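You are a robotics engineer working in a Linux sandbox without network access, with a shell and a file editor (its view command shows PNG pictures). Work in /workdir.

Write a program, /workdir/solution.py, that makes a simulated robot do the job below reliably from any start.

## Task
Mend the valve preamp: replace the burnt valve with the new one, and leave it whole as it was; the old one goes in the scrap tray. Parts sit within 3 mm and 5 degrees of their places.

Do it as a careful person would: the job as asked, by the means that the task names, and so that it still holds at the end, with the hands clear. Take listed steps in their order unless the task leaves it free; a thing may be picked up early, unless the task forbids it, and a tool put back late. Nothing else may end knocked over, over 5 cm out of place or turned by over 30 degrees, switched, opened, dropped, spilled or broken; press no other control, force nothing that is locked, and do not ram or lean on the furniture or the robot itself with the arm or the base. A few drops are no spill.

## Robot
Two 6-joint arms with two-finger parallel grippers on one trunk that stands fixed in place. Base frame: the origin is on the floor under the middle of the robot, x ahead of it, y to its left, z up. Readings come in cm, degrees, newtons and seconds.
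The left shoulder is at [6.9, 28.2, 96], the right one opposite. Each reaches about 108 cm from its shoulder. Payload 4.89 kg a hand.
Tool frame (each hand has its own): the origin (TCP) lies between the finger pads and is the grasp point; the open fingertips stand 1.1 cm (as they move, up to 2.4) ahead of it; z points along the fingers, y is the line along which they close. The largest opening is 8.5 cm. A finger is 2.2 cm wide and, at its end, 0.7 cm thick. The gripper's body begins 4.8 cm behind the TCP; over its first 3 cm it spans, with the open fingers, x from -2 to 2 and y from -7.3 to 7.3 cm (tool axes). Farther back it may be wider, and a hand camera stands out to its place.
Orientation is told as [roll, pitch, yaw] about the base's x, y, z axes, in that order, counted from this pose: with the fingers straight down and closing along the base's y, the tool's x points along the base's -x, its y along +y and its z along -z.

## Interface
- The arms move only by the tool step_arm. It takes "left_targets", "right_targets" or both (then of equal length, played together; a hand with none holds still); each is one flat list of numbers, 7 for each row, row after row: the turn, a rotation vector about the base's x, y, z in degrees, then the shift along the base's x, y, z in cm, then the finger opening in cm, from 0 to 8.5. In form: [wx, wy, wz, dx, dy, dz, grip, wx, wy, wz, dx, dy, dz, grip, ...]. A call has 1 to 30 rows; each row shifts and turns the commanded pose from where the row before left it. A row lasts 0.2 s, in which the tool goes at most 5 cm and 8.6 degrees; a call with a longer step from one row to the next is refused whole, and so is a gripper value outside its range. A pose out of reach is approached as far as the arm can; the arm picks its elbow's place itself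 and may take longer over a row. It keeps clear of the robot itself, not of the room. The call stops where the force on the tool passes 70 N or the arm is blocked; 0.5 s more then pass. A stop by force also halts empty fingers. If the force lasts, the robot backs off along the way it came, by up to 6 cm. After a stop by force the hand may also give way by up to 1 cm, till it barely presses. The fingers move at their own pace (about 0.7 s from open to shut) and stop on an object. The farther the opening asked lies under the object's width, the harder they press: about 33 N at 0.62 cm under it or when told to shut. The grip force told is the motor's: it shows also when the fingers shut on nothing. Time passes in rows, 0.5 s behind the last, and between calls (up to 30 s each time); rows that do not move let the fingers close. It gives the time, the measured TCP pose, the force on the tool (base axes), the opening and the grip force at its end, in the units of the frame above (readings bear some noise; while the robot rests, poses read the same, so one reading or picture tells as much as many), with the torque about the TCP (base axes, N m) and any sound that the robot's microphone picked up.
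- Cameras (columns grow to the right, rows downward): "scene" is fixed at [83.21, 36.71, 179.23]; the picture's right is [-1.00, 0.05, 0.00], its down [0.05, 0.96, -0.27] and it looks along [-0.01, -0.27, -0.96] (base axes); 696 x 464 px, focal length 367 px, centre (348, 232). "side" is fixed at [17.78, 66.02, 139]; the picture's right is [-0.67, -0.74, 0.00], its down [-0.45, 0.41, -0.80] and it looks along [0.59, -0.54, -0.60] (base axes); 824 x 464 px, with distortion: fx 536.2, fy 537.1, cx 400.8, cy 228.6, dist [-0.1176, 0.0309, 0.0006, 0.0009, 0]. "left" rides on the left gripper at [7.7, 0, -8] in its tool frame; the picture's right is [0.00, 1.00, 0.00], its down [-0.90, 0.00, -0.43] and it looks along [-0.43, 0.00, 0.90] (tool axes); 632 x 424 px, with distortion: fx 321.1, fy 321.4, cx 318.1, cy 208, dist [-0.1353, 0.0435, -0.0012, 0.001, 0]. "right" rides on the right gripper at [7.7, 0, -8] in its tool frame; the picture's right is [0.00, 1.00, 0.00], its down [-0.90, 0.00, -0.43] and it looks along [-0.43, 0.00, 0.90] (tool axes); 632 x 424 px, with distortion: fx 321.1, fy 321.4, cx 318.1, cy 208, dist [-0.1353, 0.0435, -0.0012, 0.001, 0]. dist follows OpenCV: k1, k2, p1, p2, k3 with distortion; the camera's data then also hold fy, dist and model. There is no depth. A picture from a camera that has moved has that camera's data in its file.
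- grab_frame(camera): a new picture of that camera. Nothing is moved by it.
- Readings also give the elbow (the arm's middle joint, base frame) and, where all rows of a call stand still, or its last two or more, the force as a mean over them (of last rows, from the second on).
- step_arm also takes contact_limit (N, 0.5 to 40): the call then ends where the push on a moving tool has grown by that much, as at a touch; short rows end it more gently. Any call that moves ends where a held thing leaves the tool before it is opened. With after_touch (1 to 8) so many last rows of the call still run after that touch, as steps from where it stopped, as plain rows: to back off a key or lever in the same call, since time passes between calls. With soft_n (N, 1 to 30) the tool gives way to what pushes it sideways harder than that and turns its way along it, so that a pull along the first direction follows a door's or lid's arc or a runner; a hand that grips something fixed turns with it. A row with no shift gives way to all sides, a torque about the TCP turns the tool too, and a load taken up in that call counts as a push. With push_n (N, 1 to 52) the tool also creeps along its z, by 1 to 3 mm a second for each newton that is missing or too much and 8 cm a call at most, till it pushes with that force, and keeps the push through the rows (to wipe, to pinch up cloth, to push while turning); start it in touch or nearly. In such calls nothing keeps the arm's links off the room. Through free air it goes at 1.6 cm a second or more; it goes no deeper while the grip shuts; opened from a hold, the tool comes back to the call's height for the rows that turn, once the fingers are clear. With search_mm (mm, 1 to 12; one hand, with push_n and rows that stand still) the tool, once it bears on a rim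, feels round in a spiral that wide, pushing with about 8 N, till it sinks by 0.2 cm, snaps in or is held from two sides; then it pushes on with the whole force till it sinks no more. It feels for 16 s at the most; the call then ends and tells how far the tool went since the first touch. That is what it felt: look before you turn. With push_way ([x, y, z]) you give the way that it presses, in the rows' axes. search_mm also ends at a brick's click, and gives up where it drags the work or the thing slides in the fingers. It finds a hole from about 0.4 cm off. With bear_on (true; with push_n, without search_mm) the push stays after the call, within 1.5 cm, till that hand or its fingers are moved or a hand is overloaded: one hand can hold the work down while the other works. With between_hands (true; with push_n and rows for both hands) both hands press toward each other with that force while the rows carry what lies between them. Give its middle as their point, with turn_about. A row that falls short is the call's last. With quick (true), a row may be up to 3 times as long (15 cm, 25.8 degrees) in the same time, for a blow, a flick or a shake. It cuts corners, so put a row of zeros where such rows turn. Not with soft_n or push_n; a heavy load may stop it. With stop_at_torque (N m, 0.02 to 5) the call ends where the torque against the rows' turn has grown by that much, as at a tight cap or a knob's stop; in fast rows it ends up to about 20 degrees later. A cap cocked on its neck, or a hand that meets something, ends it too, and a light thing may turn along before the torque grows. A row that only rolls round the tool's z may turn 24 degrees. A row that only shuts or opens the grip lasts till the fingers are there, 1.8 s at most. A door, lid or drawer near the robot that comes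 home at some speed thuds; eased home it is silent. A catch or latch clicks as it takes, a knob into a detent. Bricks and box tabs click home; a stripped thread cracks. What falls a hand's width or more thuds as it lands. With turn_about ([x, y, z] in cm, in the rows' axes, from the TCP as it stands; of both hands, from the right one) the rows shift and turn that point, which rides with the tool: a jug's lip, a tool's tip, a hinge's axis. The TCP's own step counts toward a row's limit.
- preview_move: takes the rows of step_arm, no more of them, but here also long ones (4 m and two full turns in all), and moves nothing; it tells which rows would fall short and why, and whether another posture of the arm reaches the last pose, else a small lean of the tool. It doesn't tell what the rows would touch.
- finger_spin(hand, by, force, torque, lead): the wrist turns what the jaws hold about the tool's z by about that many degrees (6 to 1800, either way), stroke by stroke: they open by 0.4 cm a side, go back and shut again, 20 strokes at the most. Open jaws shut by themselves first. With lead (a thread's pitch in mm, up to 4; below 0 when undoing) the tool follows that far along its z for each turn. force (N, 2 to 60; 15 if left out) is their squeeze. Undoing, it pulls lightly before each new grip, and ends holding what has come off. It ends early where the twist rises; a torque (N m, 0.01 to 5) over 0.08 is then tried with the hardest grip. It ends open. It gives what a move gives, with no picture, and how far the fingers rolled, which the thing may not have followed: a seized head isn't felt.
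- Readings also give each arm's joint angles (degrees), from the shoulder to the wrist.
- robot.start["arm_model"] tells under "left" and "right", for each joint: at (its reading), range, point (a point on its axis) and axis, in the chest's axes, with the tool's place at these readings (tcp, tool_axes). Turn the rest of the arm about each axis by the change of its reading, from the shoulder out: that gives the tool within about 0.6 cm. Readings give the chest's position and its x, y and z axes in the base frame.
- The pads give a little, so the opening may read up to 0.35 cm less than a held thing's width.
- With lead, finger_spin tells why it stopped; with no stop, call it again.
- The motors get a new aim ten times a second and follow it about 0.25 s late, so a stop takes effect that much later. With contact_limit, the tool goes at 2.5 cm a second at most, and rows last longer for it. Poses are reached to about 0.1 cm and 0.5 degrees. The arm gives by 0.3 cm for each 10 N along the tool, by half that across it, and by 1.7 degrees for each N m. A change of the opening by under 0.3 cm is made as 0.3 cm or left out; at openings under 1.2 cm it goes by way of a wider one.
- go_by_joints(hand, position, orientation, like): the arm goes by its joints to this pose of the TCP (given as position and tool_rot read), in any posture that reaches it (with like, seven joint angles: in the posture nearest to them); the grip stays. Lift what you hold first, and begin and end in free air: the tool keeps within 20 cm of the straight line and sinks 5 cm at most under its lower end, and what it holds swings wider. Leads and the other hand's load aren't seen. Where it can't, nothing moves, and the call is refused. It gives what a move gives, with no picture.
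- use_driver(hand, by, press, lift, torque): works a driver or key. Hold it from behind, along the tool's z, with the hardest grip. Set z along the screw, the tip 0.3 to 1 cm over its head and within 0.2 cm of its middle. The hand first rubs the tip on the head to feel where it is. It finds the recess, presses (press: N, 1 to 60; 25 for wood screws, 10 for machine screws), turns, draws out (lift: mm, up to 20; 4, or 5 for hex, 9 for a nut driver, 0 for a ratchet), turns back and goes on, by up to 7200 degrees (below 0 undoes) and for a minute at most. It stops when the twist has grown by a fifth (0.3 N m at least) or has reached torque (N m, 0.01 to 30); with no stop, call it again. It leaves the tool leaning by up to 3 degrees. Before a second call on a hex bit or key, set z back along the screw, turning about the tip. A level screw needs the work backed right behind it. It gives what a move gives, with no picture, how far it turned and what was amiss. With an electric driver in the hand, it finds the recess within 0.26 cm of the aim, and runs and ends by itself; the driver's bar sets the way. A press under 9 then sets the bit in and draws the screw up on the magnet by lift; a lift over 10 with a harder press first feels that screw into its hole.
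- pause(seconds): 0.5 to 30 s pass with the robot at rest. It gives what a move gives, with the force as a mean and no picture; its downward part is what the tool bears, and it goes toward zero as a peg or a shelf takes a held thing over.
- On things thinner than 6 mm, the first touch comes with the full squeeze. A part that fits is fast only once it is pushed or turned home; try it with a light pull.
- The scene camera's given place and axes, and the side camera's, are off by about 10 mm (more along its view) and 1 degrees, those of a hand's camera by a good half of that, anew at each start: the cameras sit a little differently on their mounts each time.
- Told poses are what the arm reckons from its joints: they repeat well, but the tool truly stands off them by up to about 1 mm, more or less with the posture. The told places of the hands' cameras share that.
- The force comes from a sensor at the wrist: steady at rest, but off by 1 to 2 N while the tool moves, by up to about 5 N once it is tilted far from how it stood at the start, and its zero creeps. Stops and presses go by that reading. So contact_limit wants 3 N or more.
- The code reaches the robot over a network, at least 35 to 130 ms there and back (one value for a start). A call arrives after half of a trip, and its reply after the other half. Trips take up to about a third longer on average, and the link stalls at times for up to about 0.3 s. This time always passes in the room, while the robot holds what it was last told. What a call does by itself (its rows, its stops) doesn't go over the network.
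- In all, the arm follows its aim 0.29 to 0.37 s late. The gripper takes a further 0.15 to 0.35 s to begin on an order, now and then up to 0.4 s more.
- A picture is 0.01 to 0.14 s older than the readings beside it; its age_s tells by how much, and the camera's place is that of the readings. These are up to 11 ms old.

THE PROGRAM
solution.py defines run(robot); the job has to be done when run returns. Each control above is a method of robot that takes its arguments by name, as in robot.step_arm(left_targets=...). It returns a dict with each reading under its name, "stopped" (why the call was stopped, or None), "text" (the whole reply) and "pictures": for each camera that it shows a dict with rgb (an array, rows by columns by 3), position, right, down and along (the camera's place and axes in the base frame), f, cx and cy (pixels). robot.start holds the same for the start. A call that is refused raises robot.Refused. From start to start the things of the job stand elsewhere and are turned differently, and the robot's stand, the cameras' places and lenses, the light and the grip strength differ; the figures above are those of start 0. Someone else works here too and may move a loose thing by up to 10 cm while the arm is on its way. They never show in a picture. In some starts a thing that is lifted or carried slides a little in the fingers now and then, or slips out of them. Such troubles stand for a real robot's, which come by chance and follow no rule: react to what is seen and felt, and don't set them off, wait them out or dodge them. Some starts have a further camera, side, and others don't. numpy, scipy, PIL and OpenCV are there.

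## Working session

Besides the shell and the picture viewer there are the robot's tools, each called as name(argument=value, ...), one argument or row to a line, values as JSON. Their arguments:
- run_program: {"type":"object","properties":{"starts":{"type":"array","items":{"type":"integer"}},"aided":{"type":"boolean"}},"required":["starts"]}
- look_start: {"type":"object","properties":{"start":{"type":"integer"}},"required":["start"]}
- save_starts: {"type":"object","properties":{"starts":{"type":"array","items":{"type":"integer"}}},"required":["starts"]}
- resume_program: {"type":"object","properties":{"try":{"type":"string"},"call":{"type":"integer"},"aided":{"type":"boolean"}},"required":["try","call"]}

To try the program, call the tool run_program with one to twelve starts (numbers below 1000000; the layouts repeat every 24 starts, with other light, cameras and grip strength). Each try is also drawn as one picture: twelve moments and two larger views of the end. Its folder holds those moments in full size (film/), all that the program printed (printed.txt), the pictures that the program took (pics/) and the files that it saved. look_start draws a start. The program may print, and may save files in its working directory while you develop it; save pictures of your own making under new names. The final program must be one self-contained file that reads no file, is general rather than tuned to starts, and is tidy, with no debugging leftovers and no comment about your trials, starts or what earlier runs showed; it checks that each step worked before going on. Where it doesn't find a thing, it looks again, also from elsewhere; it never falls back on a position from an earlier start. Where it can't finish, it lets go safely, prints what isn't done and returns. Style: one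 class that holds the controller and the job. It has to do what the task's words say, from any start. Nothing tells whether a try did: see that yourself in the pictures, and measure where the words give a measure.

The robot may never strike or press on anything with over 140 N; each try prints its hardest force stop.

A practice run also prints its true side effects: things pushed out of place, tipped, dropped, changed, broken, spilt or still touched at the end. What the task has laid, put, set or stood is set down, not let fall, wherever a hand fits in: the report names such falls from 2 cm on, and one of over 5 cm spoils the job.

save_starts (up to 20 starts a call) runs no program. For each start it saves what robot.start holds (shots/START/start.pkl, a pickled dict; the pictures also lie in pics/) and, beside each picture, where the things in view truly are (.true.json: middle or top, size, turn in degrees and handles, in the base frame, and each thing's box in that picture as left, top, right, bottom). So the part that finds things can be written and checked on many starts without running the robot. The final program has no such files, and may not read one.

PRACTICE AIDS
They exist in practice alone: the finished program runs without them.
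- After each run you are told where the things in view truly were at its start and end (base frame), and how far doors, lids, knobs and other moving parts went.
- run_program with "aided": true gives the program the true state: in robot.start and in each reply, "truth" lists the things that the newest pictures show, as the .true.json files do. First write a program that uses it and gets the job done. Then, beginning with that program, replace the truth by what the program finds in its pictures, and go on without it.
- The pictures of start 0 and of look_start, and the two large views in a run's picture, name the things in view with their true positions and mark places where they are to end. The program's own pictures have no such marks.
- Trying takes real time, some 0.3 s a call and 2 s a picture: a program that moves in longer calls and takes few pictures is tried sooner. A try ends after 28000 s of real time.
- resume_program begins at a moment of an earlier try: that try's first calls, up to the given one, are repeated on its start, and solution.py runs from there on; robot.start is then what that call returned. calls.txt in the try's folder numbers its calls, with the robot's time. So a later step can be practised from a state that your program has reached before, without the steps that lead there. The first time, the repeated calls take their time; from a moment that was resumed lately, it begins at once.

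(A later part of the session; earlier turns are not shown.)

```bash
cd /workdir && sed -n 1220,1612p solution.py
```

```text
    def tool_poses(self, hand, grip, poses, rise):
        """For each pose of a part, the tool poses that hold it so, and how awkward it is to rise from each."""
        tools = self.spins(grip.part, poses) @ grip.pose
        tilt, slope = angle_between(tools[..., :3, 2], -Z), np.abs(angle_between(tools[..., :3, 1], Z) - 90)
        usable = (tilt < 80) & (slope < (25 if grip.part.round else 50))
        costs = np.where(usable, (tilt / 45) ** 2 + slope / 8, np.inf)
        joints, room = self.joints_for(hand, tools[usable])
        room = np.minimum(room, self.joints_for(hand, shifted(tools[usable], rise * Z))[1])
        costs[usable] += np.where(room > 0, np.maximum(15 - room, 0) / 10 + np.abs(joints[:, 5]) / 400, np.inf)
        for failed in self.failed:
            costs += 3 * (np.abs(tools - failed)[..., :2, :].max(axis=(-2, -1)) < 0.6)
        return tools, costs

    def tightness(self, hand, grip, tools):
        """The cost of how near the hand comes to other things, open or shut, at each tool pose."""
        gap = np.minimum(*(self.clearance(hand, tools, at, [grip.part]) for at in (grip.opening, grip.width)))
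        return np.where(gap > 0.15, np.interp(gap, (0.15, 0.45, 1), (3.5, 1.1, 0)), np.inf)

    def easiest(self, hand, grip, poses, costs, rise, like=None):
        """The cost, and the tool pose, of the easiest way to hold the part at one of the poses.

        With like, a tool pose that was chosen before, that one is kept if it still serves."""
        tools, awkward = self.tool_poses(hand, grip, poses, rise)
        tools, costs = tools.reshape(-1, 4, 4), np.ravel(awkward + np.asarray(costs)[:, None])
        if like is not None:
            costs += 10 * np.abs(tools - like).max(axis=(1, 2))
        order = np.argsort(costs)[:min(240, np.isfinite(costs).sum())]
        for first in range(0, len(order), 60):
            batch = order[first:first + 60]
            total = costs[batch] + self.tightness(hand, grip, tools[batch])
            if np.isfinite(total.min()):
                return total.min(), tools[batch[np.argmin(total)]]
        return np.inf, None

    def choose_grip(self, part, places, rise):
        """The hand and grip that take the part most easily from where it is to one of its places, or None."""
        best, least, (goals, costs) = None, np.inf, places(part)
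        for grip, hand in product(self.grips(part), HANDS):
            if grip.cost + np.min(costs) > least:
                break
            cost, take = self.easiest(hand, grip, part.pose[None], [grip.cost], max(HOVER, part.lift))
            if cost + np.min(costs) < least:
                cost += self.easiest(hand, grip, goals, costs, rise)[0]
                if cost < least:
                    best, least = SimpleNamespace(**vars(grip), hand=hand, take=take, effort=cost), cost
        return best

    def onward_costs(self, part, poses):
        """How hard it would be to take a part from each of the poses straight to where it belongs."""
        goals, rise = (self.tray_places(part), PUT_HOVER) if part is self.burnt else (self.seat_place(part), part.lift)
        least = np.full(len(poses), 10.0)
        for grip, hand in product([grip for grip in self.grips(part) if grip.cost < 0.33], HANDS):
            there = grip.cost + self.easiest(hand, grip, *goals, rise)[0]
            if there < least.max():
                tools, costs = self.tool_poses(hand, grip, poses, max(HOVER, part.lift))
                tools, costs = tools[np.arange(len(poses)), np.argmin(costs, axis=1)], there + costs.min(axis=1)
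                better = np.flatnonzero(costs < least - 0.2)
                if len(better):
                    least[better] = np.minimum(least[better], costs[better] + self.tightness(hand, grip, tools[better]))
        return least

    def parking(self, part):
        """Poses on bare desk, clear of the work and of the desk's edge, at which a part can be put by; and their costs.

        A valve or a fallen shield is laid, a tipped cage stood on end, so that it can go from there to its seat."""
        cells, pose = self.map.cells, part.last if part.pose is None else part.pose
        lying = part.lies or is_lying(pose) and (part.round or abs(pose[2, 1]) < 0.7)
        attitudes = [(90 * lying, Y)] if part.round or not lying else [(90, X), (-90, X)]
        inland = MAP_STEP * cv2.distanceTransform(np.uint8(self.map.bare), cv2.DIST_L2, 5)
        room = np.float32(self.gaps(cells + Z, [part]))
        crowding = np.maximum(4 - inland, 0) + np.maximum(7 - room, 0) * 0.4
        crowding += 0.8 * np.maximum(part.size[2] - self.map.ledge, 0)
        for other in (self.new, self.tray):
            if other is not part and other.pose is not None and not other.seated:
                nearness = np.maximum(12 - distance_to(self.shape(other), cells + Z), 0)
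                crowding += nearness * (0.3 if other.round else 0.1)
        crowding += 0.06 * np.linalg.norm(cells - carry(self.amp, (-12, 0, 0)), axis=-1)
        crowding = np.float32(np.where((inland > 1.9) & (room > 3.2), crowding, 1000))
        step = 7 if lying else 3
        spots = cells[::step, ::step][crowding[::step, ::step] < 1000]
        ways = heading(self.amp[:3, 0]) + np.arange(0, 360, 20 if lying else 360 if part.round else 15)
        poses = np.concatenate([self.resting(part, spots, ways, *attitude) for attitude in attitudes])
        balls = self.body(part)
        costs = self.look_up(crowding, carry(poses, balls if lying else balls[balls[:, 2] < 1.1])).max(axis=1)
        order = np.argsort(costs)[:np.sum(costs < 100)]
        if len(order) == 0:
            raise RuntimeError(f"there is no room on the desk for the {part.name}")
        # Of the poses that are turned alike, the roomiest in each small square of the desk is kept.
        squares = np.hstack([poses[order, :2, 3] // 4.5, np.round(10 * poses[order, :2, :2]).reshape(-1, 4)])
        order = order[np.unique(squares, axis=0, return_index=True)[1]]
        return poses[order], costs[order] - costs[order].min() + self.onward_costs(part, poses[order])

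    def tray_places(self, part):
        """Poses in which a valve lies in the tray, and their costs."""
        spots = carry(self.tray.pose, self.ground((0, 0), 1.2, 1.2, TRAY_FLOOR).reshape(-1, 3))
        poses = self.resting(part, spots, heading(self.tray.pose[:3, 0]) + np.arange(0, 360, 15), 90)
        ends = carry(np.linalg.inv(self.tray.pose) @ poses, self.body(part))[..., :2]
        margin = (TRAY[:2] / 2 - np.abs(ends)).min(axis=(1, 2))
        return poses[margin > 2.2], 0.5 * (3.5 - margin[margin > 2.2])

    def seat_place(self, part):
        return (self.amp @ part.seat)[None], np.zeros(1)

    # ------------------------------------------------------------------ handling

    def pick(self, grip):
        """Look once more at a part that is loose, take hold of it and lift it clear."""
        hand, part, planned = grip.hand, grip.part, grip.part.pose
        self.stand_aside(HANDS[hand == "left"])
        self.set_opening(hand, OPEN)
        self.go_over(hand, grip.take, HOVER)
        if not part.seated:
            self.confirm(part, self.snap(hand))
        take, rise = part.pose @ np.linalg.inv(planned) @ grip.take, part.lift if self.over_seat(part) else 3.0
        if np.linalg.norm(take[:3, 3] - grip.take[:3, 3]) > 0.6:
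            raise RuntimeError("it has moved")
        self.set_opening(hand, grip.opening)
        way = unit(Z - take[2, 1] * take[:3, 1])
        self.follow(hand, [shifted(take, (HOVER - 1.5) * way)])
        blocked = self.lower(hand, take[2, 3], 6, way) > take[2, 3] + 0.3
        if not blocked:
            self.follow(hand, [take])
            self.set_opening(hand, 0)
        part.last, part.pose, part.seated = part.pose, None, False
        if blocked or abs(self.width(hand) - grip.width) > 0.45:
            self.set_opening(hand, grip.opening)
            self.follow(hand, [shifted(take, HOVER * way)], pace=3.0)
            self.failed.append(take)
            raise RuntimeError("the fingers did not get round it")
        if part is self.shield:
            grip.pose = np.linalg.inv(part.last) @ take
        self.hold = grip
        self.rise(hand, 1.0, pace=0.5)
        self.rise(hand, rise - 1.0, pace=2.0)

    def go_over(self, hand, pose, rise):
        """Travel to a point over a chosen tool pose; if there is no way, that pose is shunned from then on."""
        try:
            self.travel(hand, shifted(pose, rise * Z))
        except RuntimeError:
            self.failed.append(pose)
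            raise

    def over_seat(self, part):
        return np.linalg.norm(self.middle(part)[:2] - (self.amp @ part.seat)[:2, 3]) < 3

    def held_pose(self):
        return self.tool(self.hold.hand) @ np.linalg.inv(self.hold.pose)

    def lose_hold(self):
        self.hold.part.last, self.hold = self.held_pose(), None

    def let_go(self, rise):
        """Open the fingers a little and rise off the part, which stays as it is."""
        grip = self.hold
        grip.part.pose = self.held_pose()
        self.lose_hold()
        self.set_opening(grip.hand, grip.opening)
        self.rise(grip.hand, rise, pace=2.0)

    def check_hold(self, view):
        """See whether the part has slid between the pads, a little any way or far down, and reckon with that."""
        grip, part, axes = self.hold, self.hold.part, view.tool[:3, :3]
        if self.end_on(part, grip.pose):
            return
        expected = view.tool @ np.linalg.inv(grip.pose)
        blur = 0.31 if part.lies else 0.21
        seen, kept = self.sharpen([view], part, expected, (blur, 0.11, blur, 0, 0, 0), 0.1, 2, axes)
        downs = unit(np.linspace(-grip.take[2, :3], -axes[2], 7) * (1, 0, 1))
        far = (np.arange(1, 3.7, 0.1)[:, None, None] * downs).reshape(-1, 1, 3) + np.outer((-0.1, 0, 0.1), X)
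        slides = np.vstack([self.ground((0, 0), 1, 0.1, 0).reshape(-1, 3)[:, (0, 2, 1)], far.reshape(-1, 3)])
        poses = shifted(expected, (slides + Y * (axes[:, 1] @ (seen - expected)[:3, 3])) @ axes.T)
        scores = self.scores([view], part, poses, 0.05) - 0.02 * np.linalg.norm(slides, axis=-1)
        slid, score = self.sharpen([view], part, poses[np.argmax(scores)], (0.11, 0.11, 0.11, 0, 0, 0), 0.1, 2, axes)
        if score > kept + 0.1:
            grip.pose = np.linalg.inv(slid) @ view.tool

    def place_for(self, places, rise, like=None):
        """The tool pose for the easiest of the places; a little over it if the fingers would touch first."""
        grip = self.hold
        poses, costs = places(grip.part)
        for over in (0, 0.5, 1.0):
            give = self.easiest(grip.hand, grip, shifted(poses, over * Z), costs, rise, like)[1]
            if give is not None:
                return shifted(give, -over * Z)
        raise RuntimeError("it cannot be brought there as it is held")

    def bring_over(self, places, rise, like=None):
        """Carry the held part over the easiest of its places and look; the tool pose that puts it there."""
        hand, give = self.hold.hand, self.place_for(places, rise, like)
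        for _ in range(3):
            self.go_over(hand, give, rise)
            view = self.snap(hand)
            self.check_hold(view)
            if places == self.tray_places:
                self.check_tray(view)
            planned, give = give, self.place_for(places, rise, give)
            if np.linalg.norm(give[:3, 3] - planned[:3, 3]) < 0.5 and np.abs(give - planned)[:3, :3].max() < 0.03:
                self.follow(hand, [shifted(give, rise * Z)])
                return give
        raise RuntimeError("it does not keep still in the fingers")

    def put_down(self, places):
        """Lower the held part till the desk or the tray bears it, let go, and see that it stays there."""
        hand, part = self.hold.hand, self.hold.part
        give = self.bring_over(places, PUT_HOVER)
        early = self.lower(hand, give[2, 3] - 3.0, 3.5) - give[2, 3]
        if early > 1.0:
            # Either something lies there or the part hangs lower than was thought: allow for both.
            self.map.bare[np.linalg.norm(self.map.cells - self.middle(part, self.held_pose()), axis=-1) < 6] = 0
            self.hold.pose = self.hold.pose @ frame(early * give[2, :3])
            self.rise(hand, PUT_HOVER)
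            raise RuntimeError("it met something before it was down")
        planned = give @ np.linalg.inv(self.hold.pose)
        self.let_go(HOVER)
        part.pose, part.askew = planned, False
        self.set_opening(hand, OPEN)
        self.confirm(part, self.snap(hand))

    def check_tray(self, view):
        try:
            self.confirm(self.tray, view)
        except RuntimeError:
            self.find(self.tray)

    def put_in_seat(self):
        """Lower the held part into its seat, let go and push it home."""
        hand, part, self.heard = self.hold.hand, self.hold.part, ""
        turned_as_before = self.amp @ part.seat @ self.hold.pose if part is self.shield else None
        give = self.bring_over(self.seat_place, part.lift, turned_as_before)
        rest = give[2, 3] + part.loose
        if part is self.new:
            # The pins go in by only half a centimetre, so the socket's rim is touched first, for its height.
            beside = shifted(give, 0.55 * give[:3, 1])
            self.follow(hand, [shifted(beside, 1.6 * Z)])
            rest = self.lower(hand, rest - 0.5, 4) - SOCKET_DEPTH
            self.follow(hand, [shifted(at, (rest + 1.0 - give[2, 3]) * Z) for at in (beside, give)])
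        if not self.feel_in(hand, rest):
            self.rise(hand, part.lift, pace=1.0)
            raise RuntimeError("it does not find its way in")
        offset = (self.tool(hand)[:3, 3] - give[:3, 3]) * (1, 1, 0)
        self.let_go(HOVER)
        part.pose = self.amp @ part.seat
        if "snap" not in self.heard:
            self.press(hand, part, offset)
        part.seated = True

    def feel_in(self, hand, rest):
        """Lower the tool to the height at which its part rests in the seat, feeling round where it meets a rim."""
        for _ in range(5):
            proud = self.lower(hand, rest - 0.7, 5) - rest
            if proud < 0.2:
                return True
            start = self.tool(hand)
            self.send(hand, [np.zeros(6)] * 2, push_n=10, search_mm=5, push_way=[0, 0, -1])
            went = (self.tool(hand) - start)[:3, 3]
            snug = "held from two sides" in self.reply["text"] and np.linalg.norm(went) < 0.12
            if "snap" in self.heard or snug and proud < 1:
                return True
            if went[2] > -0.15:
                other_side = shifted(start, -0.12 * unit(went))
                self.follow(hand, [shifted(at, 0.3 * Z) for at in (self.tool(hand), other_side)])
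        return False

    def press(self, hand, part, offset):
        """Push on the part's top with the fingertips, harder and harder, till it snaps home."""
        top = carry(part.pose, part.size[2] * Z) + offset
        tools = []
        for tilt, spin in product((0, 6, -6, 12, -12, 20, -20), range(0, 360, 15) if part.round else (90, 270)):
            axes = part.pose[:3, :3] @ turn(Z, spin) @ turn(Y, tilt) @ TOOL_DOWN
            lowest = -1.1 * np.sign(tilt and axes[2, 0]) * bool(part.press)
            tools.append(frame(top - axes @ (lowest, 0, self.fingertip(part.press)), axes))
        tools = np.array(tools)
        joints, room = self.joints_for(hand, shifted(tools, 2 * Z))
        free = (room > 0) & (self.clearance(hand, tools, part.press, [part, self.new]) > 0.5)
        if not free.any():
            raise RuntimeError("its top is out of reach")
        twist = np.abs(joints[:, 5] - self.joints_for(hand, self.tool(hand))[0][5])
        cost = angle_between(tools[:, :3, 2], -Z) + twist / 100
        touch = tools[np.argmin(np.where(free, cost, np.inf))]
        self.set_opening(hand, part.press)
        self.travel(hand, shifted(touch, 2.5 * Z))
        idle = self.force(hand)[2]
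        proud = self.lower(hand, touch[2, 3] - 0.7, 4) - touch[2, 3]
        for _ in range(20):
            if abs(proud) > 0.5 or "snap" in self.heard or self.force(hand)[2] - idle > HARDEST_PUSH:
                break
            self.send(hand, [(0, 0, 0, 0, 0, -0.2)])
        self.follow(hand, [shifted(touch, 3 * Z)], pace=1.0)
        if "snap" not in self.heard:
            # The socket keeps a valve or a shield in line, but the cage may stand anywhere on its clips.
            part.last = shifted(part.pose, max(proud, 0) * Z)
            part.pose = part.last if part.round else None
            raise RuntimeError("it does not snap home")

    def plan_move(self, part, places):
        """The grip to take a part with, and whether it goes straight to its place, not by way of the desk."""
        rise = part.lift if places == self.seat_place else PUT_HOVER
        to_seat = angle_between(part.pose[:3, 2], Z) > 20 and places == self.seat_place
        direct = None if to_seat and part.askew else self.choose_grip(part, places, rise)
        if direct is None or to_seat and direct.effort > 4:
            relay = self.choose_grip(part, self.parking, PUT_HOVER)
            if relay is not None and (direct is None or relay.effort + 1 < direct.effort):
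                return relay, False
        if direct is None:
            part.last, part.pose, part.seated = part.pose, None, False
            raise RuntimeError("no hand can get at it")
        return direct, True

    def move_part(self, part, places, arrived):
        """Take a part to one of its places. Where that goes wrong, find it again or take hold anew."""
        for _ in range(TRIES):
            try:
                if self.hold is not None:
                    self.put_down(self.parking)
                    part.last, part.pose = part.pose, None
                if part.pose is None:
                    self.find(part)
                if arrived(part):
                    return
                grip, direct = self.plan_move(part, places)
                self.pick(grip)
                if direct and places == self.seat_place:
                    self.put_in_seat()
                else:
                    self.put_down(places if direct else self.parking)
                if arrived(part):
                    return
            except RuntimeError as trouble:
                print(f"{part.name}: {trouble}")
        raise RuntimeError(f"the {part.name} could not be moved to its place")

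    # ------------------------------------------------------------------ the job

    def look_round(self):
        self.find_preamp()
        self.draw_map()
        self.find(self.tray)
        self.find(self.new)
        self.draw_map()

    def off_preamp(self, part):
        balls = carry(part.pose, self.body(part))
        return distance_to(box(self.amp, DECK + (0, 0, 20)), balls).min() > 2.5 and not self.in_tray(part)

    def in_tray(self, part):
        return distance_to(self.shape(self.tray), self.middle(part)) < 0

    def take_off(self, part):
        self.move_part(part, self.parking, self.off_preamp)

    def scrap(self, part):
        self.move_part(part, self.tray_places, self.in_tray)

    def put_on(self, part):
        self.move_part(part, self.seat_place, lambda part: part.seated)

    def run(self):
        steps = [("look at the work", self.look_round),
                 ("take off the cage", lambda: self.take_off(self.cage)),
                 ("find the burnt valve", self.find_burnt),
                 ("take off its shield", lambda: self.take_off(self.shield)),
                 ("put the burnt valve in the scrap tray", lambda: self.scrap(self.burnt)),
                 ("plug in the new valve", lambda: self.put_on(self.new)),
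                 ("put the shield back", lambda: self.put_on(self.shield)),
                 ("put the cage back", lambda: self.put_on(self.cage))]
        try:
            while steps:
                steps[0][1]()
                steps.pop(0)
            print("The preamp is mended.")
        except (RuntimeError, ValueError, IndexError, self.robot.Refused) as trouble:
            print(f"Stopped, because {trouble}. Not done: {'; '.join(name for name, _ in steps)}.")
        self.clear_hands()

    def clear_hands(self):
        """Set down what is still held, and take both arms out of the way."""
        with suppress(RuntimeError):
            if self.hold is not None:
                self.put_down(self.parking)
        with suppress(RuntimeError):
            if self.hold is not None:
                self.lower(self.hold.hand, self.desk, 3.5)
                self.let_go(HOVER)
        for hand in HANDS:
            with suppress(RuntimeError):
                self.stand_aside(hand)


def run(robot):
    ValveJob(robot).run()
```

run_program(
  starts=[144,145,146,147,148,149,150,151,152,153,154,155],
  aided=false,
)

```text
start 144: the program ran to its end; ended at 498 s after 230 calls; force stops 0; side effects: none; picture: runs/038_start144/film.png
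truly, at the start (base frame, cm): clear valve middle [82.0, 18.8, 79.0], turned -90.0 degrees; clear valve middle [82.0, 14.0, 79.0], turned -90.0 degrees; new valve middle [100.3, -3.2, 72.0], turned 148.0 degrees; valve shield middle [82.0, 18.8, 79.1], turned -90.0 degrees; valve shield middle [82.0, 14.0, 79.1], turned -90.0 degrees; valve shield middle [82.0, 9.2, 79.1], turned -90.0 degrees; valve cage middle [82.0, 14.0, 79.7], turned -90.0 degrees; scrap tray top [77.0, -7.5, 71.4], turned -90.0 degrees; scrap tray middle [77.0, -7.5, 72.3], turned -90.0 degrees; leaflet middle [81.4, 48.9, 80.4], turned -70.0 degrees; valve preamp middle [85.0, 14.0, 75.9], turned -90.0 degrees
truly, at the end (base frame, cm): clear valve middle [82.0, 18.8, 79.0], turned -90.0 degrees; clear valve middle [82.0, 14.0, 79.0], turned -90.0 degrees; new valve middle [82.0, 9.2, 79.0], turned -138.0 degrees; valve shield middle [82.0, 18.8, 79.1], turned -90.0 degrees; valve shield middle [82.0, 14.0, 79.1], turned -90.0 degrees; valve shield middle [82.0, 9.2, 79.1], turned -91.0 degrees; valve cage middle [82.0, 14.0, 79.7], turned -90.0 degrees; burnt valve middle [76.9, -7.5, 72.4], turned -15.0 degrees; scrap tray top [77.0, -7.5, 71.4], turned -90.0 degrees; leaflet middle [81.4, 48.9, 80.4], turned -70.0 degrees
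truly, parts that move: test button slides from 0 (shut) to 2 (open) mm: -0 at the start, -0 to -0 on the way, -0 at the end; low c piano key turns from 0 (shut) to 4 (open) degrees: -0 at the start, -0 to -0 on the way, -0 at the end; low d piano key turns from 0 (shut) to 4 (open) degrees: -0 at the start, -0 to -0 on the way, -0 at the end; low c sharp piano key turns from 0 (shut) to 4 (open) degrees: -0 at the start, -0 to -0 on the way, -0 at the end; low e piano key turns from 0 (shut) to 4 (open) degrees: -0 at the start, -0 to -0 on the way, -0 at the end; low d sharp piano key turns from 0 (shut) to 4 (open) degrees: -0 at the start, -0 to -0 on the way, -0 at the end; low f piano key turns from 0 (shut) to 4 (open) degrees: -0 at the start, -0 to -0 on the way, -0 at the end
The preamp is mended.

start 145: the program ran to its end; ended at 554 s after 264 calls; force stops 0; side effects: none; picture: runs/038_start145/film.png
truly, at the start (base frame, cm): clear valve middle [87.0, 13.8, 79.0], turned -90.0 degrees; clear valve middle [87.0, 9.0, 79.0], turned -90.0 degrees; new valve middle [92.7, -10.3, 72.0], turned -54.0 degrees; valve shield middle [87.0, 13.8, 79.1], turned -90.0 degrees; valve shield middle [87.0, 9.0, 79.1], turned -90.0 degrees; valve shield middle [87.0, 4.2, 79.1], turned -90.0 degrees; valve cage middle [87.0, 9.0, 79.7], turned -90.0 degrees; burnt valve middle [87.0, 4.2, 79.0], turned -90.0 degrees; scrap tray top [82.0, -12.5, 71.4], turned -90.0 degrees; leaflet middle [88.2, 41.9, 80.4], turned -74.0 degrees; valve preamp middle [90.0, 9.0, 75.9], turned -90.0 degrees
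truly, at the end (base frame, cm): clear valve middle [87.0, 13.8, 79.0], turned -90.0 degrees; clear valve middle [87.0, 9.0, 79.0], turned -90.0 degrees; new valve middle [87.0, 4.2, 79.0], turned -118.0 degrees; valve shield middle [87.0, 13.8, 79.1], turned -90.0 degrees; valve shield middle [87.0, 9.0, 79.1], turned -90.0 degrees; valve shield middle [87.0, 4.2, 79.1], turned -93.0 degrees; valve cage middle [87.0, 9.0, 79.7], turned -90.0 degrees; burnt valve middle [82.0, -12.7, 72.4], turned -151.0 degrees; scrap tray top [82.0, -12.5, 71.4], turned -90.0 degrees
truly, parts that move: test button slides from 0 (shut) to 2 (open) mm: -0 at the start, -0 to -0 on the way, -0 at the end; low c piano key turns from 0 (shut) to 4 (open) degrees: -0 at the start, -0 to -0 on the way, -0 at the end; ctrl key slides from 0 (shut) to 2 (open) mm: -0 at the start, -0 to -0 on the way, -0 at the end
new valve: no hand can get at it
The preamp is mended.

start 146: the program ran to its end; ended at 537 s after 247 calls; force stops 0; side effects: none; picture: runs/038_start146/film.png
truly, at the start (base frame, cm): clear valve middle [82.0, 13.8, 79.0], turned -90.0 degrees; clear valve middle [82.0, 9.0, 79.0], turned -90.0 degrees; new valve middle [93.2, -13.2, 72.0], turned -61.0 degrees; valve shield middle [82.0, 13.8, 79.1], turned -90.0 degrees; valve shield middle [82.0, 9.0, 79.1], turned -90.0 degrees; valve shield middle [82.0, 4.2, 79.1], turned -90.0 degrees; valve cage middle [82.0, 9.0, 79.7], turned -90.0 degrees; burnt valve middle [82.0, 4.2, 79.0], turned -90.0 degrees; scrap tray top [77.0, -12.5, 71.4], turned -90.0 degrees; leaflet middle [83.3, 41.3, 80.4], turned -75.0 degrees
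truly, at the end (base frame, cm): clear valve middle [82.0, 13.8, 79.0], turned -90.0 degrees; clear valve middle [82.0, 9.0, 79.0], turned -90.0 degrees; new valve middle [82.0, 4.2, 79.0], turned -95.0 degrees; valve shield middle [82.0, 13.8, 79.1], turned -90.0 degrees; valve shield middle [82.0, 9.0, 79.1], turned -90.0 degrees; valve shield middle [82.0, 4.2, 79.1], turned -90.0 degrees; valve cage middle [82.0, 9.0, 79.7], turned -90.0 degrees; burnt valve middle [77.0, -12.5, 72.4], turned -14.0 degrees; scrap tray top [77.0, -12.5, 71.4], turned -90.0 degrees; leaflet middle [83.3, 41.3, 80.4], turned -75.0 degrees
truly, parts that move: test button slides from 0 (shut) to 2 (open) mm: -0 at the start, -0 to -0 on the way, -0 at the end; ctrl key slides from 0 (shut) to 2 (open) mm: -0 at the start, -0 to -0 on the way, -0 at the end; low c piano key turns from 0 (shut) to 4 (open) degrees: -0 at the start, -0 to -0 on the way, -0 at the end
The preamp is mended.

start 147: the program ran to its end; ended at 521 s after 247 calls; force stops 0; side effects: none; picture: runs/038_start147/film.png
truly, at the start (base frame, cm): new valve middle [96.0, -6.3, 72.0], turned 134.0 degrees; valve shield middle [82.0, 13.8, 79.1], turned -90.0 degrees; valve shield middle [82.0, 9.0, 79.1], turned -90.0 degrees; valve shield middle [82.0, 4.2, 79.1], turned -90.0 degrees; valve cage middle [82.0, 9.0, 79.7], turned -90.0 degrees; scrap tray top [77.0, -12.5, 71.4], turned -90.0 degrees; scrap tray middle [77.0, -12.5, 72.3], turned -90.0 degrees; valve holder middle [88.5, -10.5, 71.7], turned -90.0 degrees
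truly, at the end (base frame, cm): clear valve middle [82.0, 13.8, 79.0], turned -90.0 degrees; clear valve middle [82.0, 9.0, 79.0], turned -90.0 degrees; new valve middle [82.0, 4.2, 79.0], turned -133.0 degrees; valve shield middle [82.0, 13.8, 79.1], turned -90.0 degrees; valve shield middle [82.0, 9.0, 79.1], turned -90.0 degrees; valve shield middle [82.0, 4.2, 79.1], turned -91.0 degrees; valve cage middle [82.0, 9.0, 79.7], turned -90.0 degrees; burnt valve middle [77.1, -12.6, 72.4], turned -15.0 degrees; scrap tray top [77.0, -12.5, 71.4], turned -90.0 degrees; leaflet middle [82.1, 46.8, 80.4], turned -67.0 degrees
truly, parts that move: test button slides from 0 (shut) to 2 (open) mm: -0 at the start, -0 to -0 on the way, -0 at the end; ctrl key slides from 0 (shut) to 2 (open) mm: -0 at the start, -0 to -0 on the way, -0 at the end; low c piano key turns from 0 (shut) to 4 (open) degrees: -0 at the start, -0 to -0 on the way, -0 at the end; fn key slides from 0 (shut) to 2 (open) mm: -0 at the start, -0 to -0 on the way, -0 at the end; shift key slides from 0 (shut) to 2 (open) mm: -0 at the start, -0 to -0 on the way, -0 at the end
The preamp is mended.

start 148: the program ran to its end; ended at 516 s after 243 calls; force stops 0; side effects: none; picture: runs/038_start148/film.png
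truly, at the start (base frame, cm): clear valve middle [47.0, 13.8, 79.0], turned -90.0 degrees; clear valve middle [47.0, 9.0, 79.0], turned -90.0 degrees; new valve middle [65.5, 1.2, 72.0], turned -165.0 degrees; valve shield middle [47.0, 13.8, 79.1], turned -90.0 degrees; valve shield middle [47.0, 9.0, 79.1], turned -90.0 degrees; valve shield middle [47.0, 4.2, 79.1], turned -90.0 degrees; valve cage middle [47.0, 9.0, 79.7], turned -90.0 degrees; burnt valve middle [47.0, 4.2, 79.0], turned -90.0 degrees; scrap tray top [42.0, -12.5, 71.4], turned -90.0 degrees; valve holder middle [53.5, -10.5, 71.7], turned -90.0 degrees; felt cleaning block middle [66.0, -20.0, 72.6], turned -78.0 degrees; scrap tray middle [42.0, -12.5, 72.3], turned -90.0 degrees; test button middle [70.3, -4.6, 74.6], slid to -0.0 (shut 0.0, open 0.2); cord tester middle [72.1, -4.8, 72.6], turned -97.0 degrees; valve preamp middle [50.0, 9.0, 75.9], turned -90.0 degrees; leaflet middle [47.5, 40.6, 80.4], turned -73.0 degrees
truly, at the end (base frame, cm): new valve middle [47.0, 4.2, 79.0], turned -81.0 degrees; valve shield middle [47.0, 13.8, 79.1], turned -90.0 degrees; valve shield middle [47.0, 9.0, 79.1], turned -90.0 degrees; valve shield middle [47.0, 4.2, 79.1], turned -90.0 degrees; valve cage middle [47.0, 9.0, 79.7], turned -90.0 degrees; burnt valve middle [42.1, -12.3, 72.4], turned -15.0 degrees; scrap tray top [42.0, -12.5, 71.4], turned -90.0 degrees; leaflet middle [47.5, 40.6, 80.4], turned -73.0 degrees; low c piano key middle [67.6, -52.2, 73.4], turned to -0.0 degrees (shut 0.0, open 4.0); low d piano key middle [67.5, -54.5, 73.4], turned to -0.0 degrees (shut 0.0, open 4.0); low c sharp piano key middle [69.8, -53.1, 73.9], turned to -0.0 degrees (shut 0.0,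 open 4.0); low d sharp piano key middle [70.1, -55.2, 73.9], turned to -0.0 degrees (shut 0.0, open 4.0); low e piano key middle [68.2, -56.7, 73.4], turned to -0.0 degrees (shut 0.0, open 4.0); low f piano key middle [68.5, -58.5, 73.4], turned to -0.0 degrees (shut 0.0, open 4.0); marker pen middle [66.0, 53.0, 71.9], turned -20.0 degrees; low f sharp piano key middle [70.7, -59.4, 73.9], turned to -0.0 degrees (shut 0.0, open 4.0)
truly, parts that move: test button slides from 0 (shut) to 2 (open) mm: -0 at the start, -0 to -0 on the way, -0 at the end; low c piano key turns from 0 (shut) to 4 (open) degrees: -0 at the start, -0 to -0 on the way, -0 at the end; low d piano key turns from 0 (shut) to 4 (open) degrees: -0 at the start, -0 to -0 on the way, -0 at the end; low c sharp piano key turns from 0 (shut) to 4 (open) degrees: -0 at the start, -0 to -0 on the way, -0 at the end; low d sharp piano key turns from 0 (shut) to 4 (open) degrees: -0 at the start, -0 to -0 on the way, -0 at the end; low e piano key turns from 0 (shut) to 4 (open) degrees: -0 at the start, -0 to -0 on the way, -0 at the end; low f piano key turns from 0 (shut) to 4 (open) degrees: -0 at the start, -0 to -0 on the way, -0 at the end; low f sharp piano key turns from 0 (shut) to 4 (open) degrees: -0 at the start, -0 to -0 on the way, -0 at the end
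The preamp is mended.

start 149: the program ran to its end; ended at 622 s after 270 calls; force stops 0; side effects: none; picture: runs/038_start149/film.png
truly, at the start (base frame, cm): clear valve middle [87.0, 8.8, 79.0], turned -90.0 degrees; clear valve middle [87.0, 4.0, 79.0], turned -90.0 degrees; new valve middle [77.9, 1.0, 72.0], turned -5.0 degrees; valve shield middle [87.0, 8.8, 79.1], turned -90.0 degrees; valve shield middle [87.0, 4.0, 79.1], turned -90.0 degrees; valve shield middle [87.0, -0.8, 79.1], turned -90.0 degrees; valve cage middle [87.0, 4.0, 79.7], turned -90.0 degrees; burnt valve middle [87.0, -0.8, 79.0], turned -90.0 degrees; scrap tray top [82.0, -17.5, 71.4], turned -90.0 degrees; leaflet middle [86.6, 33.5, 80.4], turned -73.0 degrees; scrap tray middle [82.0, -17.5, 72.3], turned -90.0 degrees; valve holder middle [93.5, -15.5, 71.7], turned -90.0 degrees
truly, at the end (base frame, cm): clear valve middle [86.9, 8.7, 79.0], turned -89.0 degrees; clear valve middle [86.9, 3.9, 79.0], turned -89.0 degrees; new valve middle [87.0, -0.9, 79.0], turned -98.0 degrees; valve shield middle [86.9, 8.7, 79.1], turned -89.0 degrees; valve shield middle [86.9, 3.9, 79.1], turned -89.0 degrees; valve shield middle [87.0, -0.9, 79.1], turned -91.0 degrees; valve cage middle [86.9, 3.9, 79.7], turned -89.0 degrees; burnt valve middle [82.0, -17.5, 72.4], turned -15.0 degrees; scrap tray top [82.0, -17.5, 71.4], turned -90.0 degrees
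truly, parts that move: test button slides from 0 (shut) to 2 (open) mm: -0 at the start, -0 to -0 on the way, -0 at the end; ctrl key slides from 0 (shut) to 2 (open) mm: -0 at the start, -0 to -0 on the way, -0 at the end; fn key slides from 0 (shut) to 2 (open) mm: -0 at the start, -0 to -0 on the way, -0 at the end
The preamp is mended.

start 150: the program ran to its end; ended at 535 s after 249 calls; force stops 0; side effects: none; picture: runs/038_start150/film.png
truly, at the start (base frame, cm): clear valve middle [77.0, 8.8, 79.0], turned -90.0 degrees; clear valve middle [77.0, 4.0, 79.0], turned -90.0 degrees; new valve middle [78.0, -26.3, 72.0], turned -148.0 degrees; valve shield middle [77.0, 8.8, 79.1], turned -90.0 degrees; valve shield middle [77.0, 4.0, 79.1], turned -90.0 degrees; valve shield middle [77.0, -0.8, 79.1], turned -90.0 degrees; valve cage middle [77.0, 4.0, 79.7], turned -90.0 degrees; burnt valve middle [77.0, -0.8, 79.0], turned -90.0 degrees; scrap tray top [70.9, -21.2, 71.4], turned -95.0 degrees; scrap tray middle [70.9, -21.2, 72.3], turned -95.0 degrees; leaflet middle [77.8, 39.8, 80.4], turned -71.0 degrees; valve preamp middle [80.0, 4.0, 75.9], turned -90.0 degrees
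truly, at the end (base frame, cm): clear valve middle [77.0, 8.8, 79.0], turned -90.0 degrees; clear valve middle [77.0, 4.0, 79.0], turned -90.0 degrees; new valve middle [77.0, -0.8, 79.0], turned -101.0 degrees; valve shield middle [77.0, 8.8, 79.1], turned -90.0 degrees; valve shield middle [77.0, 4.0, 79.1], turned -90.0 degrees; valve shield middle [77.0, -0.8, 79.1], turned -91.0 degrees; valve cage middle [77.0, 4.0, 79.7], turned -90.0 degrees; burnt valve middle [71.0, -21.1, 72.4], turned -35.0 degrees; scrap tray top [70.9, -21.2, 71.4], turned -95.0 degrees; leaflet middle [77.8, 39.8, 80.4], turned -71.0 degrees
truly, parts that move: test button slides from 0 (shut) to 2 (open) mm: -0 at the start, -0 to -0 on the way, -0 at the end; ctrl key slides from 0 (shut) to 2 (open) mm: -0 at the start, -0 to -0 on the way, -0 at the end; shift key slides from 0 (shut) to 2 (open) mm: -0 at the start, -0 to -0 on the way, -0 at the end
The preamp is mended.

start 151: the program ran to its end; ended at 633 s after 284 calls; force stops 0; side effects: none; picture: runs/038_start151/film.png
truly, at the start (base frame, cm): new valve middle [91.2, -8.0, 72.0], turned 107.0 degrees; valve shield middle [77.0, 13.8, 79.1], turned -90.0 degrees; valve shield middle [77.0, 9.0, 79.1], turned -90.0 degrees; valve shield middle [77.0, 4.2, 79.1], turned -90.0 degrees; valve cage middle [77.0, 9.0, 79.7], turned -90.0 degrees; scrap tray top [72.0, -12.5, 71.4], turned -90.0 degrees; scrap tray middle [72.0, -12.5, 72.3], turned -90.0 degrees; leaflet middle [76.8, 45.0, 80.4], turned -70.0 degrees; valve holder middle [83.5, -10.5, 71.7], turned -90.0 degrees; valve preamp middle [80.0, 9.0, 75.9], turned -90.0 degrees
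truly, at the end (base frame, cm): new valve middle [77.0, 4.2, 79.0], turned -63.0 degrees; valve shield middle [77.0, 13.8, 79.1], turned -90.0 degrees; valve shield middle [77.0, 9.0, 79.1], turned -90.0 degrees; valve shield middle [77.0, 4.2, 79.1], turned -91.0 degrees; valve cage middle [77.0, 9.0, 79.7], turned -90.0 degrees; burnt valve middle [71.3, -12.5, 72.5], turned -15.0 degrees; scrap tray top [72.0, -12.5, 71.4], turned -90.0 degrees; leaflet middle [76.8, 45.0, 80.4], turned -70.0 degrees
truly, parts that move: test button slides from 0 (shut) to 2 (open) mm: -0 at the start, -0 to -0 on the way, -0 at the end; low c piano key turns from 0 (shut) to 4 (open) degrees: -0 at the start, -0 to -0 on the way, -0 at the end; low d piano key turns from 0 (shut) to 4 (open) degrees: -0 at the start, -0 to -0 on the way, -0 at the end; low c sharp piano key turns from 0 (shut) to 4 (open) degrees: -0 at the start, -0 to -0 on the way, -0 at the end; low e piano key turns from 0 (shut) to 4 (open) degrees: -0 at the start, -0 to -0 on the way, -0 at the end; low d sharp piano key turns from 0 (shut) to 4 (open) degrees: -0 at the start, -0 to -0 on the way, -0 at the end; low f piano key turns from 0 (shut) to 4 (open) degrees: -0 at the start, -0 to -0 on the way, -0 at the end; ctrl key slides from 0 (shut) to 2 (open) mm: -0 at the start, -0 to -0 on the way, -0 at the end
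The preamp is mended.

start 152: the program ran to its end; ended at 510 s after 249 calls; force stops 0; side effects: none; picture: runs/038_start152/film.png
truly, at the start (base frame, cm): clear valve middle [87.0, 18.8, 79.0], turned -90.0 degrees; clear valve middle [87.0, 14.0, 79.0], turned -90.0 degrees; new valve middle [87.3, -13.1, 72.0], turned -142.0 degrees; valve shield middle [87.0, 18.8, 79.1], turned -90.0 degrees; valve shield middle [87.0, 14.0, 79.1], turned -90.0 degrees; valve shield middle [87.0, 9.2, 79.1], turned -90.0 degrees; valve cage middle [87.0, 14.0, 79.7], turned -90.0 degrees; burnt valve middle [87.0, 9.2, 79.0], turned -90.0 degrees; scrap tray top [80.4, -7.7, 71.4], turned -94.0 degrees; leaflet middle [86.9, 48.9, 80.4], turned -69.0 degrees
truly, at the end (base frame, cm): clear valve middle [87.0, 18.8, 79.0], turned -90.0 degrees; clear valve middle [87.0, 14.0, 79.0], turned -90.0 degrees; new valve middle [87.0, 9.2, 79.0], turned -101.0 degrees; valve shield middle [87.0, 18.8, 79.1], turned -90.0 degrees; valve shield middle [87.0, 14.0, 79.1], turned -90.0 degrees; valve shield middle [87.0, 9.2, 79.1], turned -90.0 degrees; valve cage middle [87.0, 14.0, 79.7], turned -90.0 degrees; burnt valve middle [80.5, -7.7, 72.4], turned -5.0 degrees; scrap tray top [80.4, -7.7, 71.4], turned -94.0 degrees
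truly, parts that move: test button slides from 0 (shut) to 2 (open) mm: -0 at the start, -0 to -0 on the way, -0 at the end; low c piano key turns from 0 (shut) to 4 (open) degrees: -0 at the start, -0 to -0 on the way, -0 at the end; low d piano key turns from 0 (shut) to 4 (open) degrees: -0 at the start, -0 to -0 on the way, -0 at the end
The preamp is mended.

start 153: the program ran to its end; ended at 527 s after 247 calls; force stops 0; side effects: none; picture: runs/038_start153/film.png
truly, at the start (base frame, cm): clear valve middle [82.0, 8.8, 79.0], turned -90.0 degrees; clear valve middle [82.0, 4.0, 79.0], turned -90.0 degrees; new valve middle [95.0, -11.6, 72.4], turned 37.0 degrees; valve shield middle [82.0, 8.8, 79.1], turned -90.0 degrees; valve shield middle [82.0, 4.0, 79.1], turned -90.0 degrees; valve shield middle [82.0, -0.8, 79.1], turned -90.0 degrees; valve cage middle [82.0, 4.0, 79.7], turned -90.0 degrees; burnt valve middle [82.0, -0.8, 79.0], turned -90.0 degrees; scrap tray top [77.0, -17.5, 71.4], turned -90.0 degrees; leaflet middle [81.2, 38.4, 80.4], turned -70.0 degrees; valve preamp middle [85.0, 4.0, 75.9], turned -90.0 degrees
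truly, at the end (base frame, cm): clear valve middle [82.0, 8.8, 79.0], turned -90.0 degrees; clear valve middle [82.0, 4.0, 79.0], turned -90.0 degrees; new valve middle [82.0, -0.8, 79.0], turned -148.0 degrees; valve shield middle [82.0, 8.8, 79.1], turned -90.0 degrees; valve shield middle [82.0, 4.0, 79.1], turned -90.0 degrees; valve shield middle [82.0, -0.8, 79.1], turned -90.0 degrees; valve cage middle [82.0, 4.0, 79.7], turned -90.0 degrees; burnt valve middle [77.1, -17.6, 72.4], turned -15.0 degrees; scrap tray top [77.0, -17.5, 71.4], turned -90.0 degrees; leaflet middle [81.2, 38.4, 80.4], turned -70.0 degrees
truly, parts that move: test button slides from 0 (shut) to 2 (open) mm: -0 at the start, -0 to -0 on the way, -0 at the end; ctrl key slides from 0 (shut) to 2 (open) mm: -0 at the start, -0 to -0 on the way, -0 at the end; fn key slides from 0 (shut) to 2 (open) mm: -0 at the start, -0 to -0 on the way, -0 at the end; low c piano key turns from 0 (shut) to 4 (open) degrees: -0 at the start, -0 to -0 on the way, -0 at the end; shift key slides from 0 (shut) to 2 (open) mm: -0 at the start, -0 to -0 on the way, -0 at the end
The preamp is mended.

start 154: the program ran to its end; ended at 516 s after 245 calls; force stops 0; side effects: none; picture: runs/038_start154/film.png
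truly, at the start (base frame, cm): clear valve middle [87.0, 8.8, 79.0], turned -90.0 degrees; clear valve middle [87.0, 4.0, 79.0], turned -90.0 degrees; new valve middle [95.8, -24.9, 72.0], turned -53.0 degrees; valve shield middle [87.0, 8.8, 79.1], turned -90.0 degrees; valve shield middle [87.0, 4.0, 79.1], turned -90.0 degrees; valve shield middle [87.0, -0.8, 79.1], turned -90.0 degrees; valve cage middle [87.0, 4.0, 79.7], turned -90.0 degrees; burnt valve middle [87.0, -0.8, 79.0], turned -90.0 degrees; scrap tray top [82.0, -17.5, 71.4], turned -90.0 degrees
truly, at the end (base frame, cm): clear valve middle [87.0, 8.8, 79.0], turned -90.0 degrees; clear valve middle [87.0, 4.0, 79.0], turned -90.0 degrees; new valve middle [87.0, -0.8, 79.0], turned -108.0 degrees; valve shield middle [87.0, 8.8, 79.1], turned -90.0 degrees; valve shield middle [87.0, 4.0, 79.1], turned -90.0 degrees; valve shield middle [87.0, -0.8, 79.1], turned -91.0 degrees; valve cage middle [87.0, 4.0, 79.7], turned -90.0 degrees; burnt valve middle [82.0, -17.6, 72.4], turned -15.0 degrees; scrap tray top [82.0, -17.5, 71.4], turned -90.0 degrees
truly, parts that move: test button slides from 0 (shut) to 2 (open) mm: -0 at the start, -0 to -0 on the way, -0 at the end; ctrl key slides from 0 (shut) to 2 (open) mm: -0 at the start, -0 to -0 on the way, -0 at the end; shift key slides from 0 (shut) to 2 (open) mm: -0 at the start, -0 to -0 on the way, -0 at the end; fn key slides from 0 (shut) to 2 (open) mm: -0 at the start, -0 to -0 on the way, -0 at the end
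The preamp is mended.

start 155: the program ran to its end; ended at 513 s after 245 calls; force stops 0; side effects: none; picture: runs/038_start155/film.png
truly, at the start (base frame, cm): clear valve middle [87.0, 18.8, 79.0], turned -90.0 degrees; clear valve middle [87.0, 14.0, 79.0], turned -90.0 degrees; new valve middle [91.7, -10.9, 72.0], turned 74.0 degrees; valve shield middle [87.0, 18.8, 79.1], turned -90.0 degrees; valve shield middle [87.0, 14.0, 79.1], turned -90.0 degrees; valve shield middle [87.0, 9.2, 79.1], turned -90.0 degrees; valve cage middle [87.0, 14.0, 79.7], turned -90.0 degrees; burnt valve middle [87.0, 9.2, 79.0], turned -90.0 degrees; scrap tray top [82.0, -7.5, 71.4], turned -90.0 degrees
truly, at the end (base frame, cm): clear valve middle [87.0, 18.8, 79.0], turned -90.0 degrees; clear valve middle [87.0, 14.0, 79.0], turned -90.0 degrees; new valve middle [87.0, 9.2, 79.0], turned -111.0 degrees; valve shield middle [87.0, 18.8, 79.1], turned -90.0 degrees; valve shield middle [87.0, 14.0, 79.1], turned -90.0 degrees; valve shield middle [87.0, 9.2, 79.1], turned -90.0 degrees; valve cage middle [87.0, 14.0, 79.7], turned -90.0 degrees; burnt valve middle [82.0, -7.5, 72.4], turned -150.0 degrees; scrap tray top [82.0, -7.5, 71.4], turned -90.0 degrees
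truly, parts that move: test button slides from 0 (shut) to 2 (open) mm: -0 at the start, -0 to -0 on the way, -0 at the end; ctrl key slides from 0 (shut) to 2 (open) mm: -0 at the start, -0 to -0 on the way, -0 at the end; low c piano key turns from 0 (shut) to 4 (open) degrees: -0 at the start, -0 to -0 on the way, -0 at the end; fn key slides from 0 (shut) to 2 (open) mm: -0 at the start, -0 to -0 on the way, -0 at the end
The preamp is mended.
```

```bash
cd /workdir && cp solution.py final_ok7.py && ls runs/038_start149 && for s in $(seq 144 155); do echo "== $s: $(cat runs/038_start$s/printed.txt | tr '\n' '|')"; done; head -20 runs/038_start149/calls.txt; grep -il "thud" runs/038_start*/* 2>/dev/null
```

```text
calls.txt
film
film.png
pics
printed.txt
solution.py
== 144: The preamp is mended.|
== 145: new valve: no hand can get at it|The preamp is mended.|
== 146: The preamp is mended.|
== 147: The preamp is mended.|
== 148: The preamp is mended.|
== 149: The preamp is mended.|
== 150: The preamp is mended.|
== 151: The preamp is mended.|
== 152: The preamp is mended.|
== 153: The preamp is mended.|
== 154: The preamp is mended.|
== 155: The preamp is mended.|
1 3.9 s step_arm
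2 6.6 s step_arm
3 7.7 s pause
4 7.8 s grab_frame
5 12.3 s step_arm
6 13.5 s pause
7 13.6 s grab_frame
8 18.7 s step_arm
9 19.8 s pause
10 19.9 s grab_frame
11 23.6 s step_arm
12 24.8 s pause
13 24.9 s grab_frame
14 29.2 s step_arm
15 30.3 s pause
16 30.4 s grab_frame
17 34.3 s step_arm
18 35.5 s pause
19 35.5 s grab_frame
20 39.9 s step_arm
```

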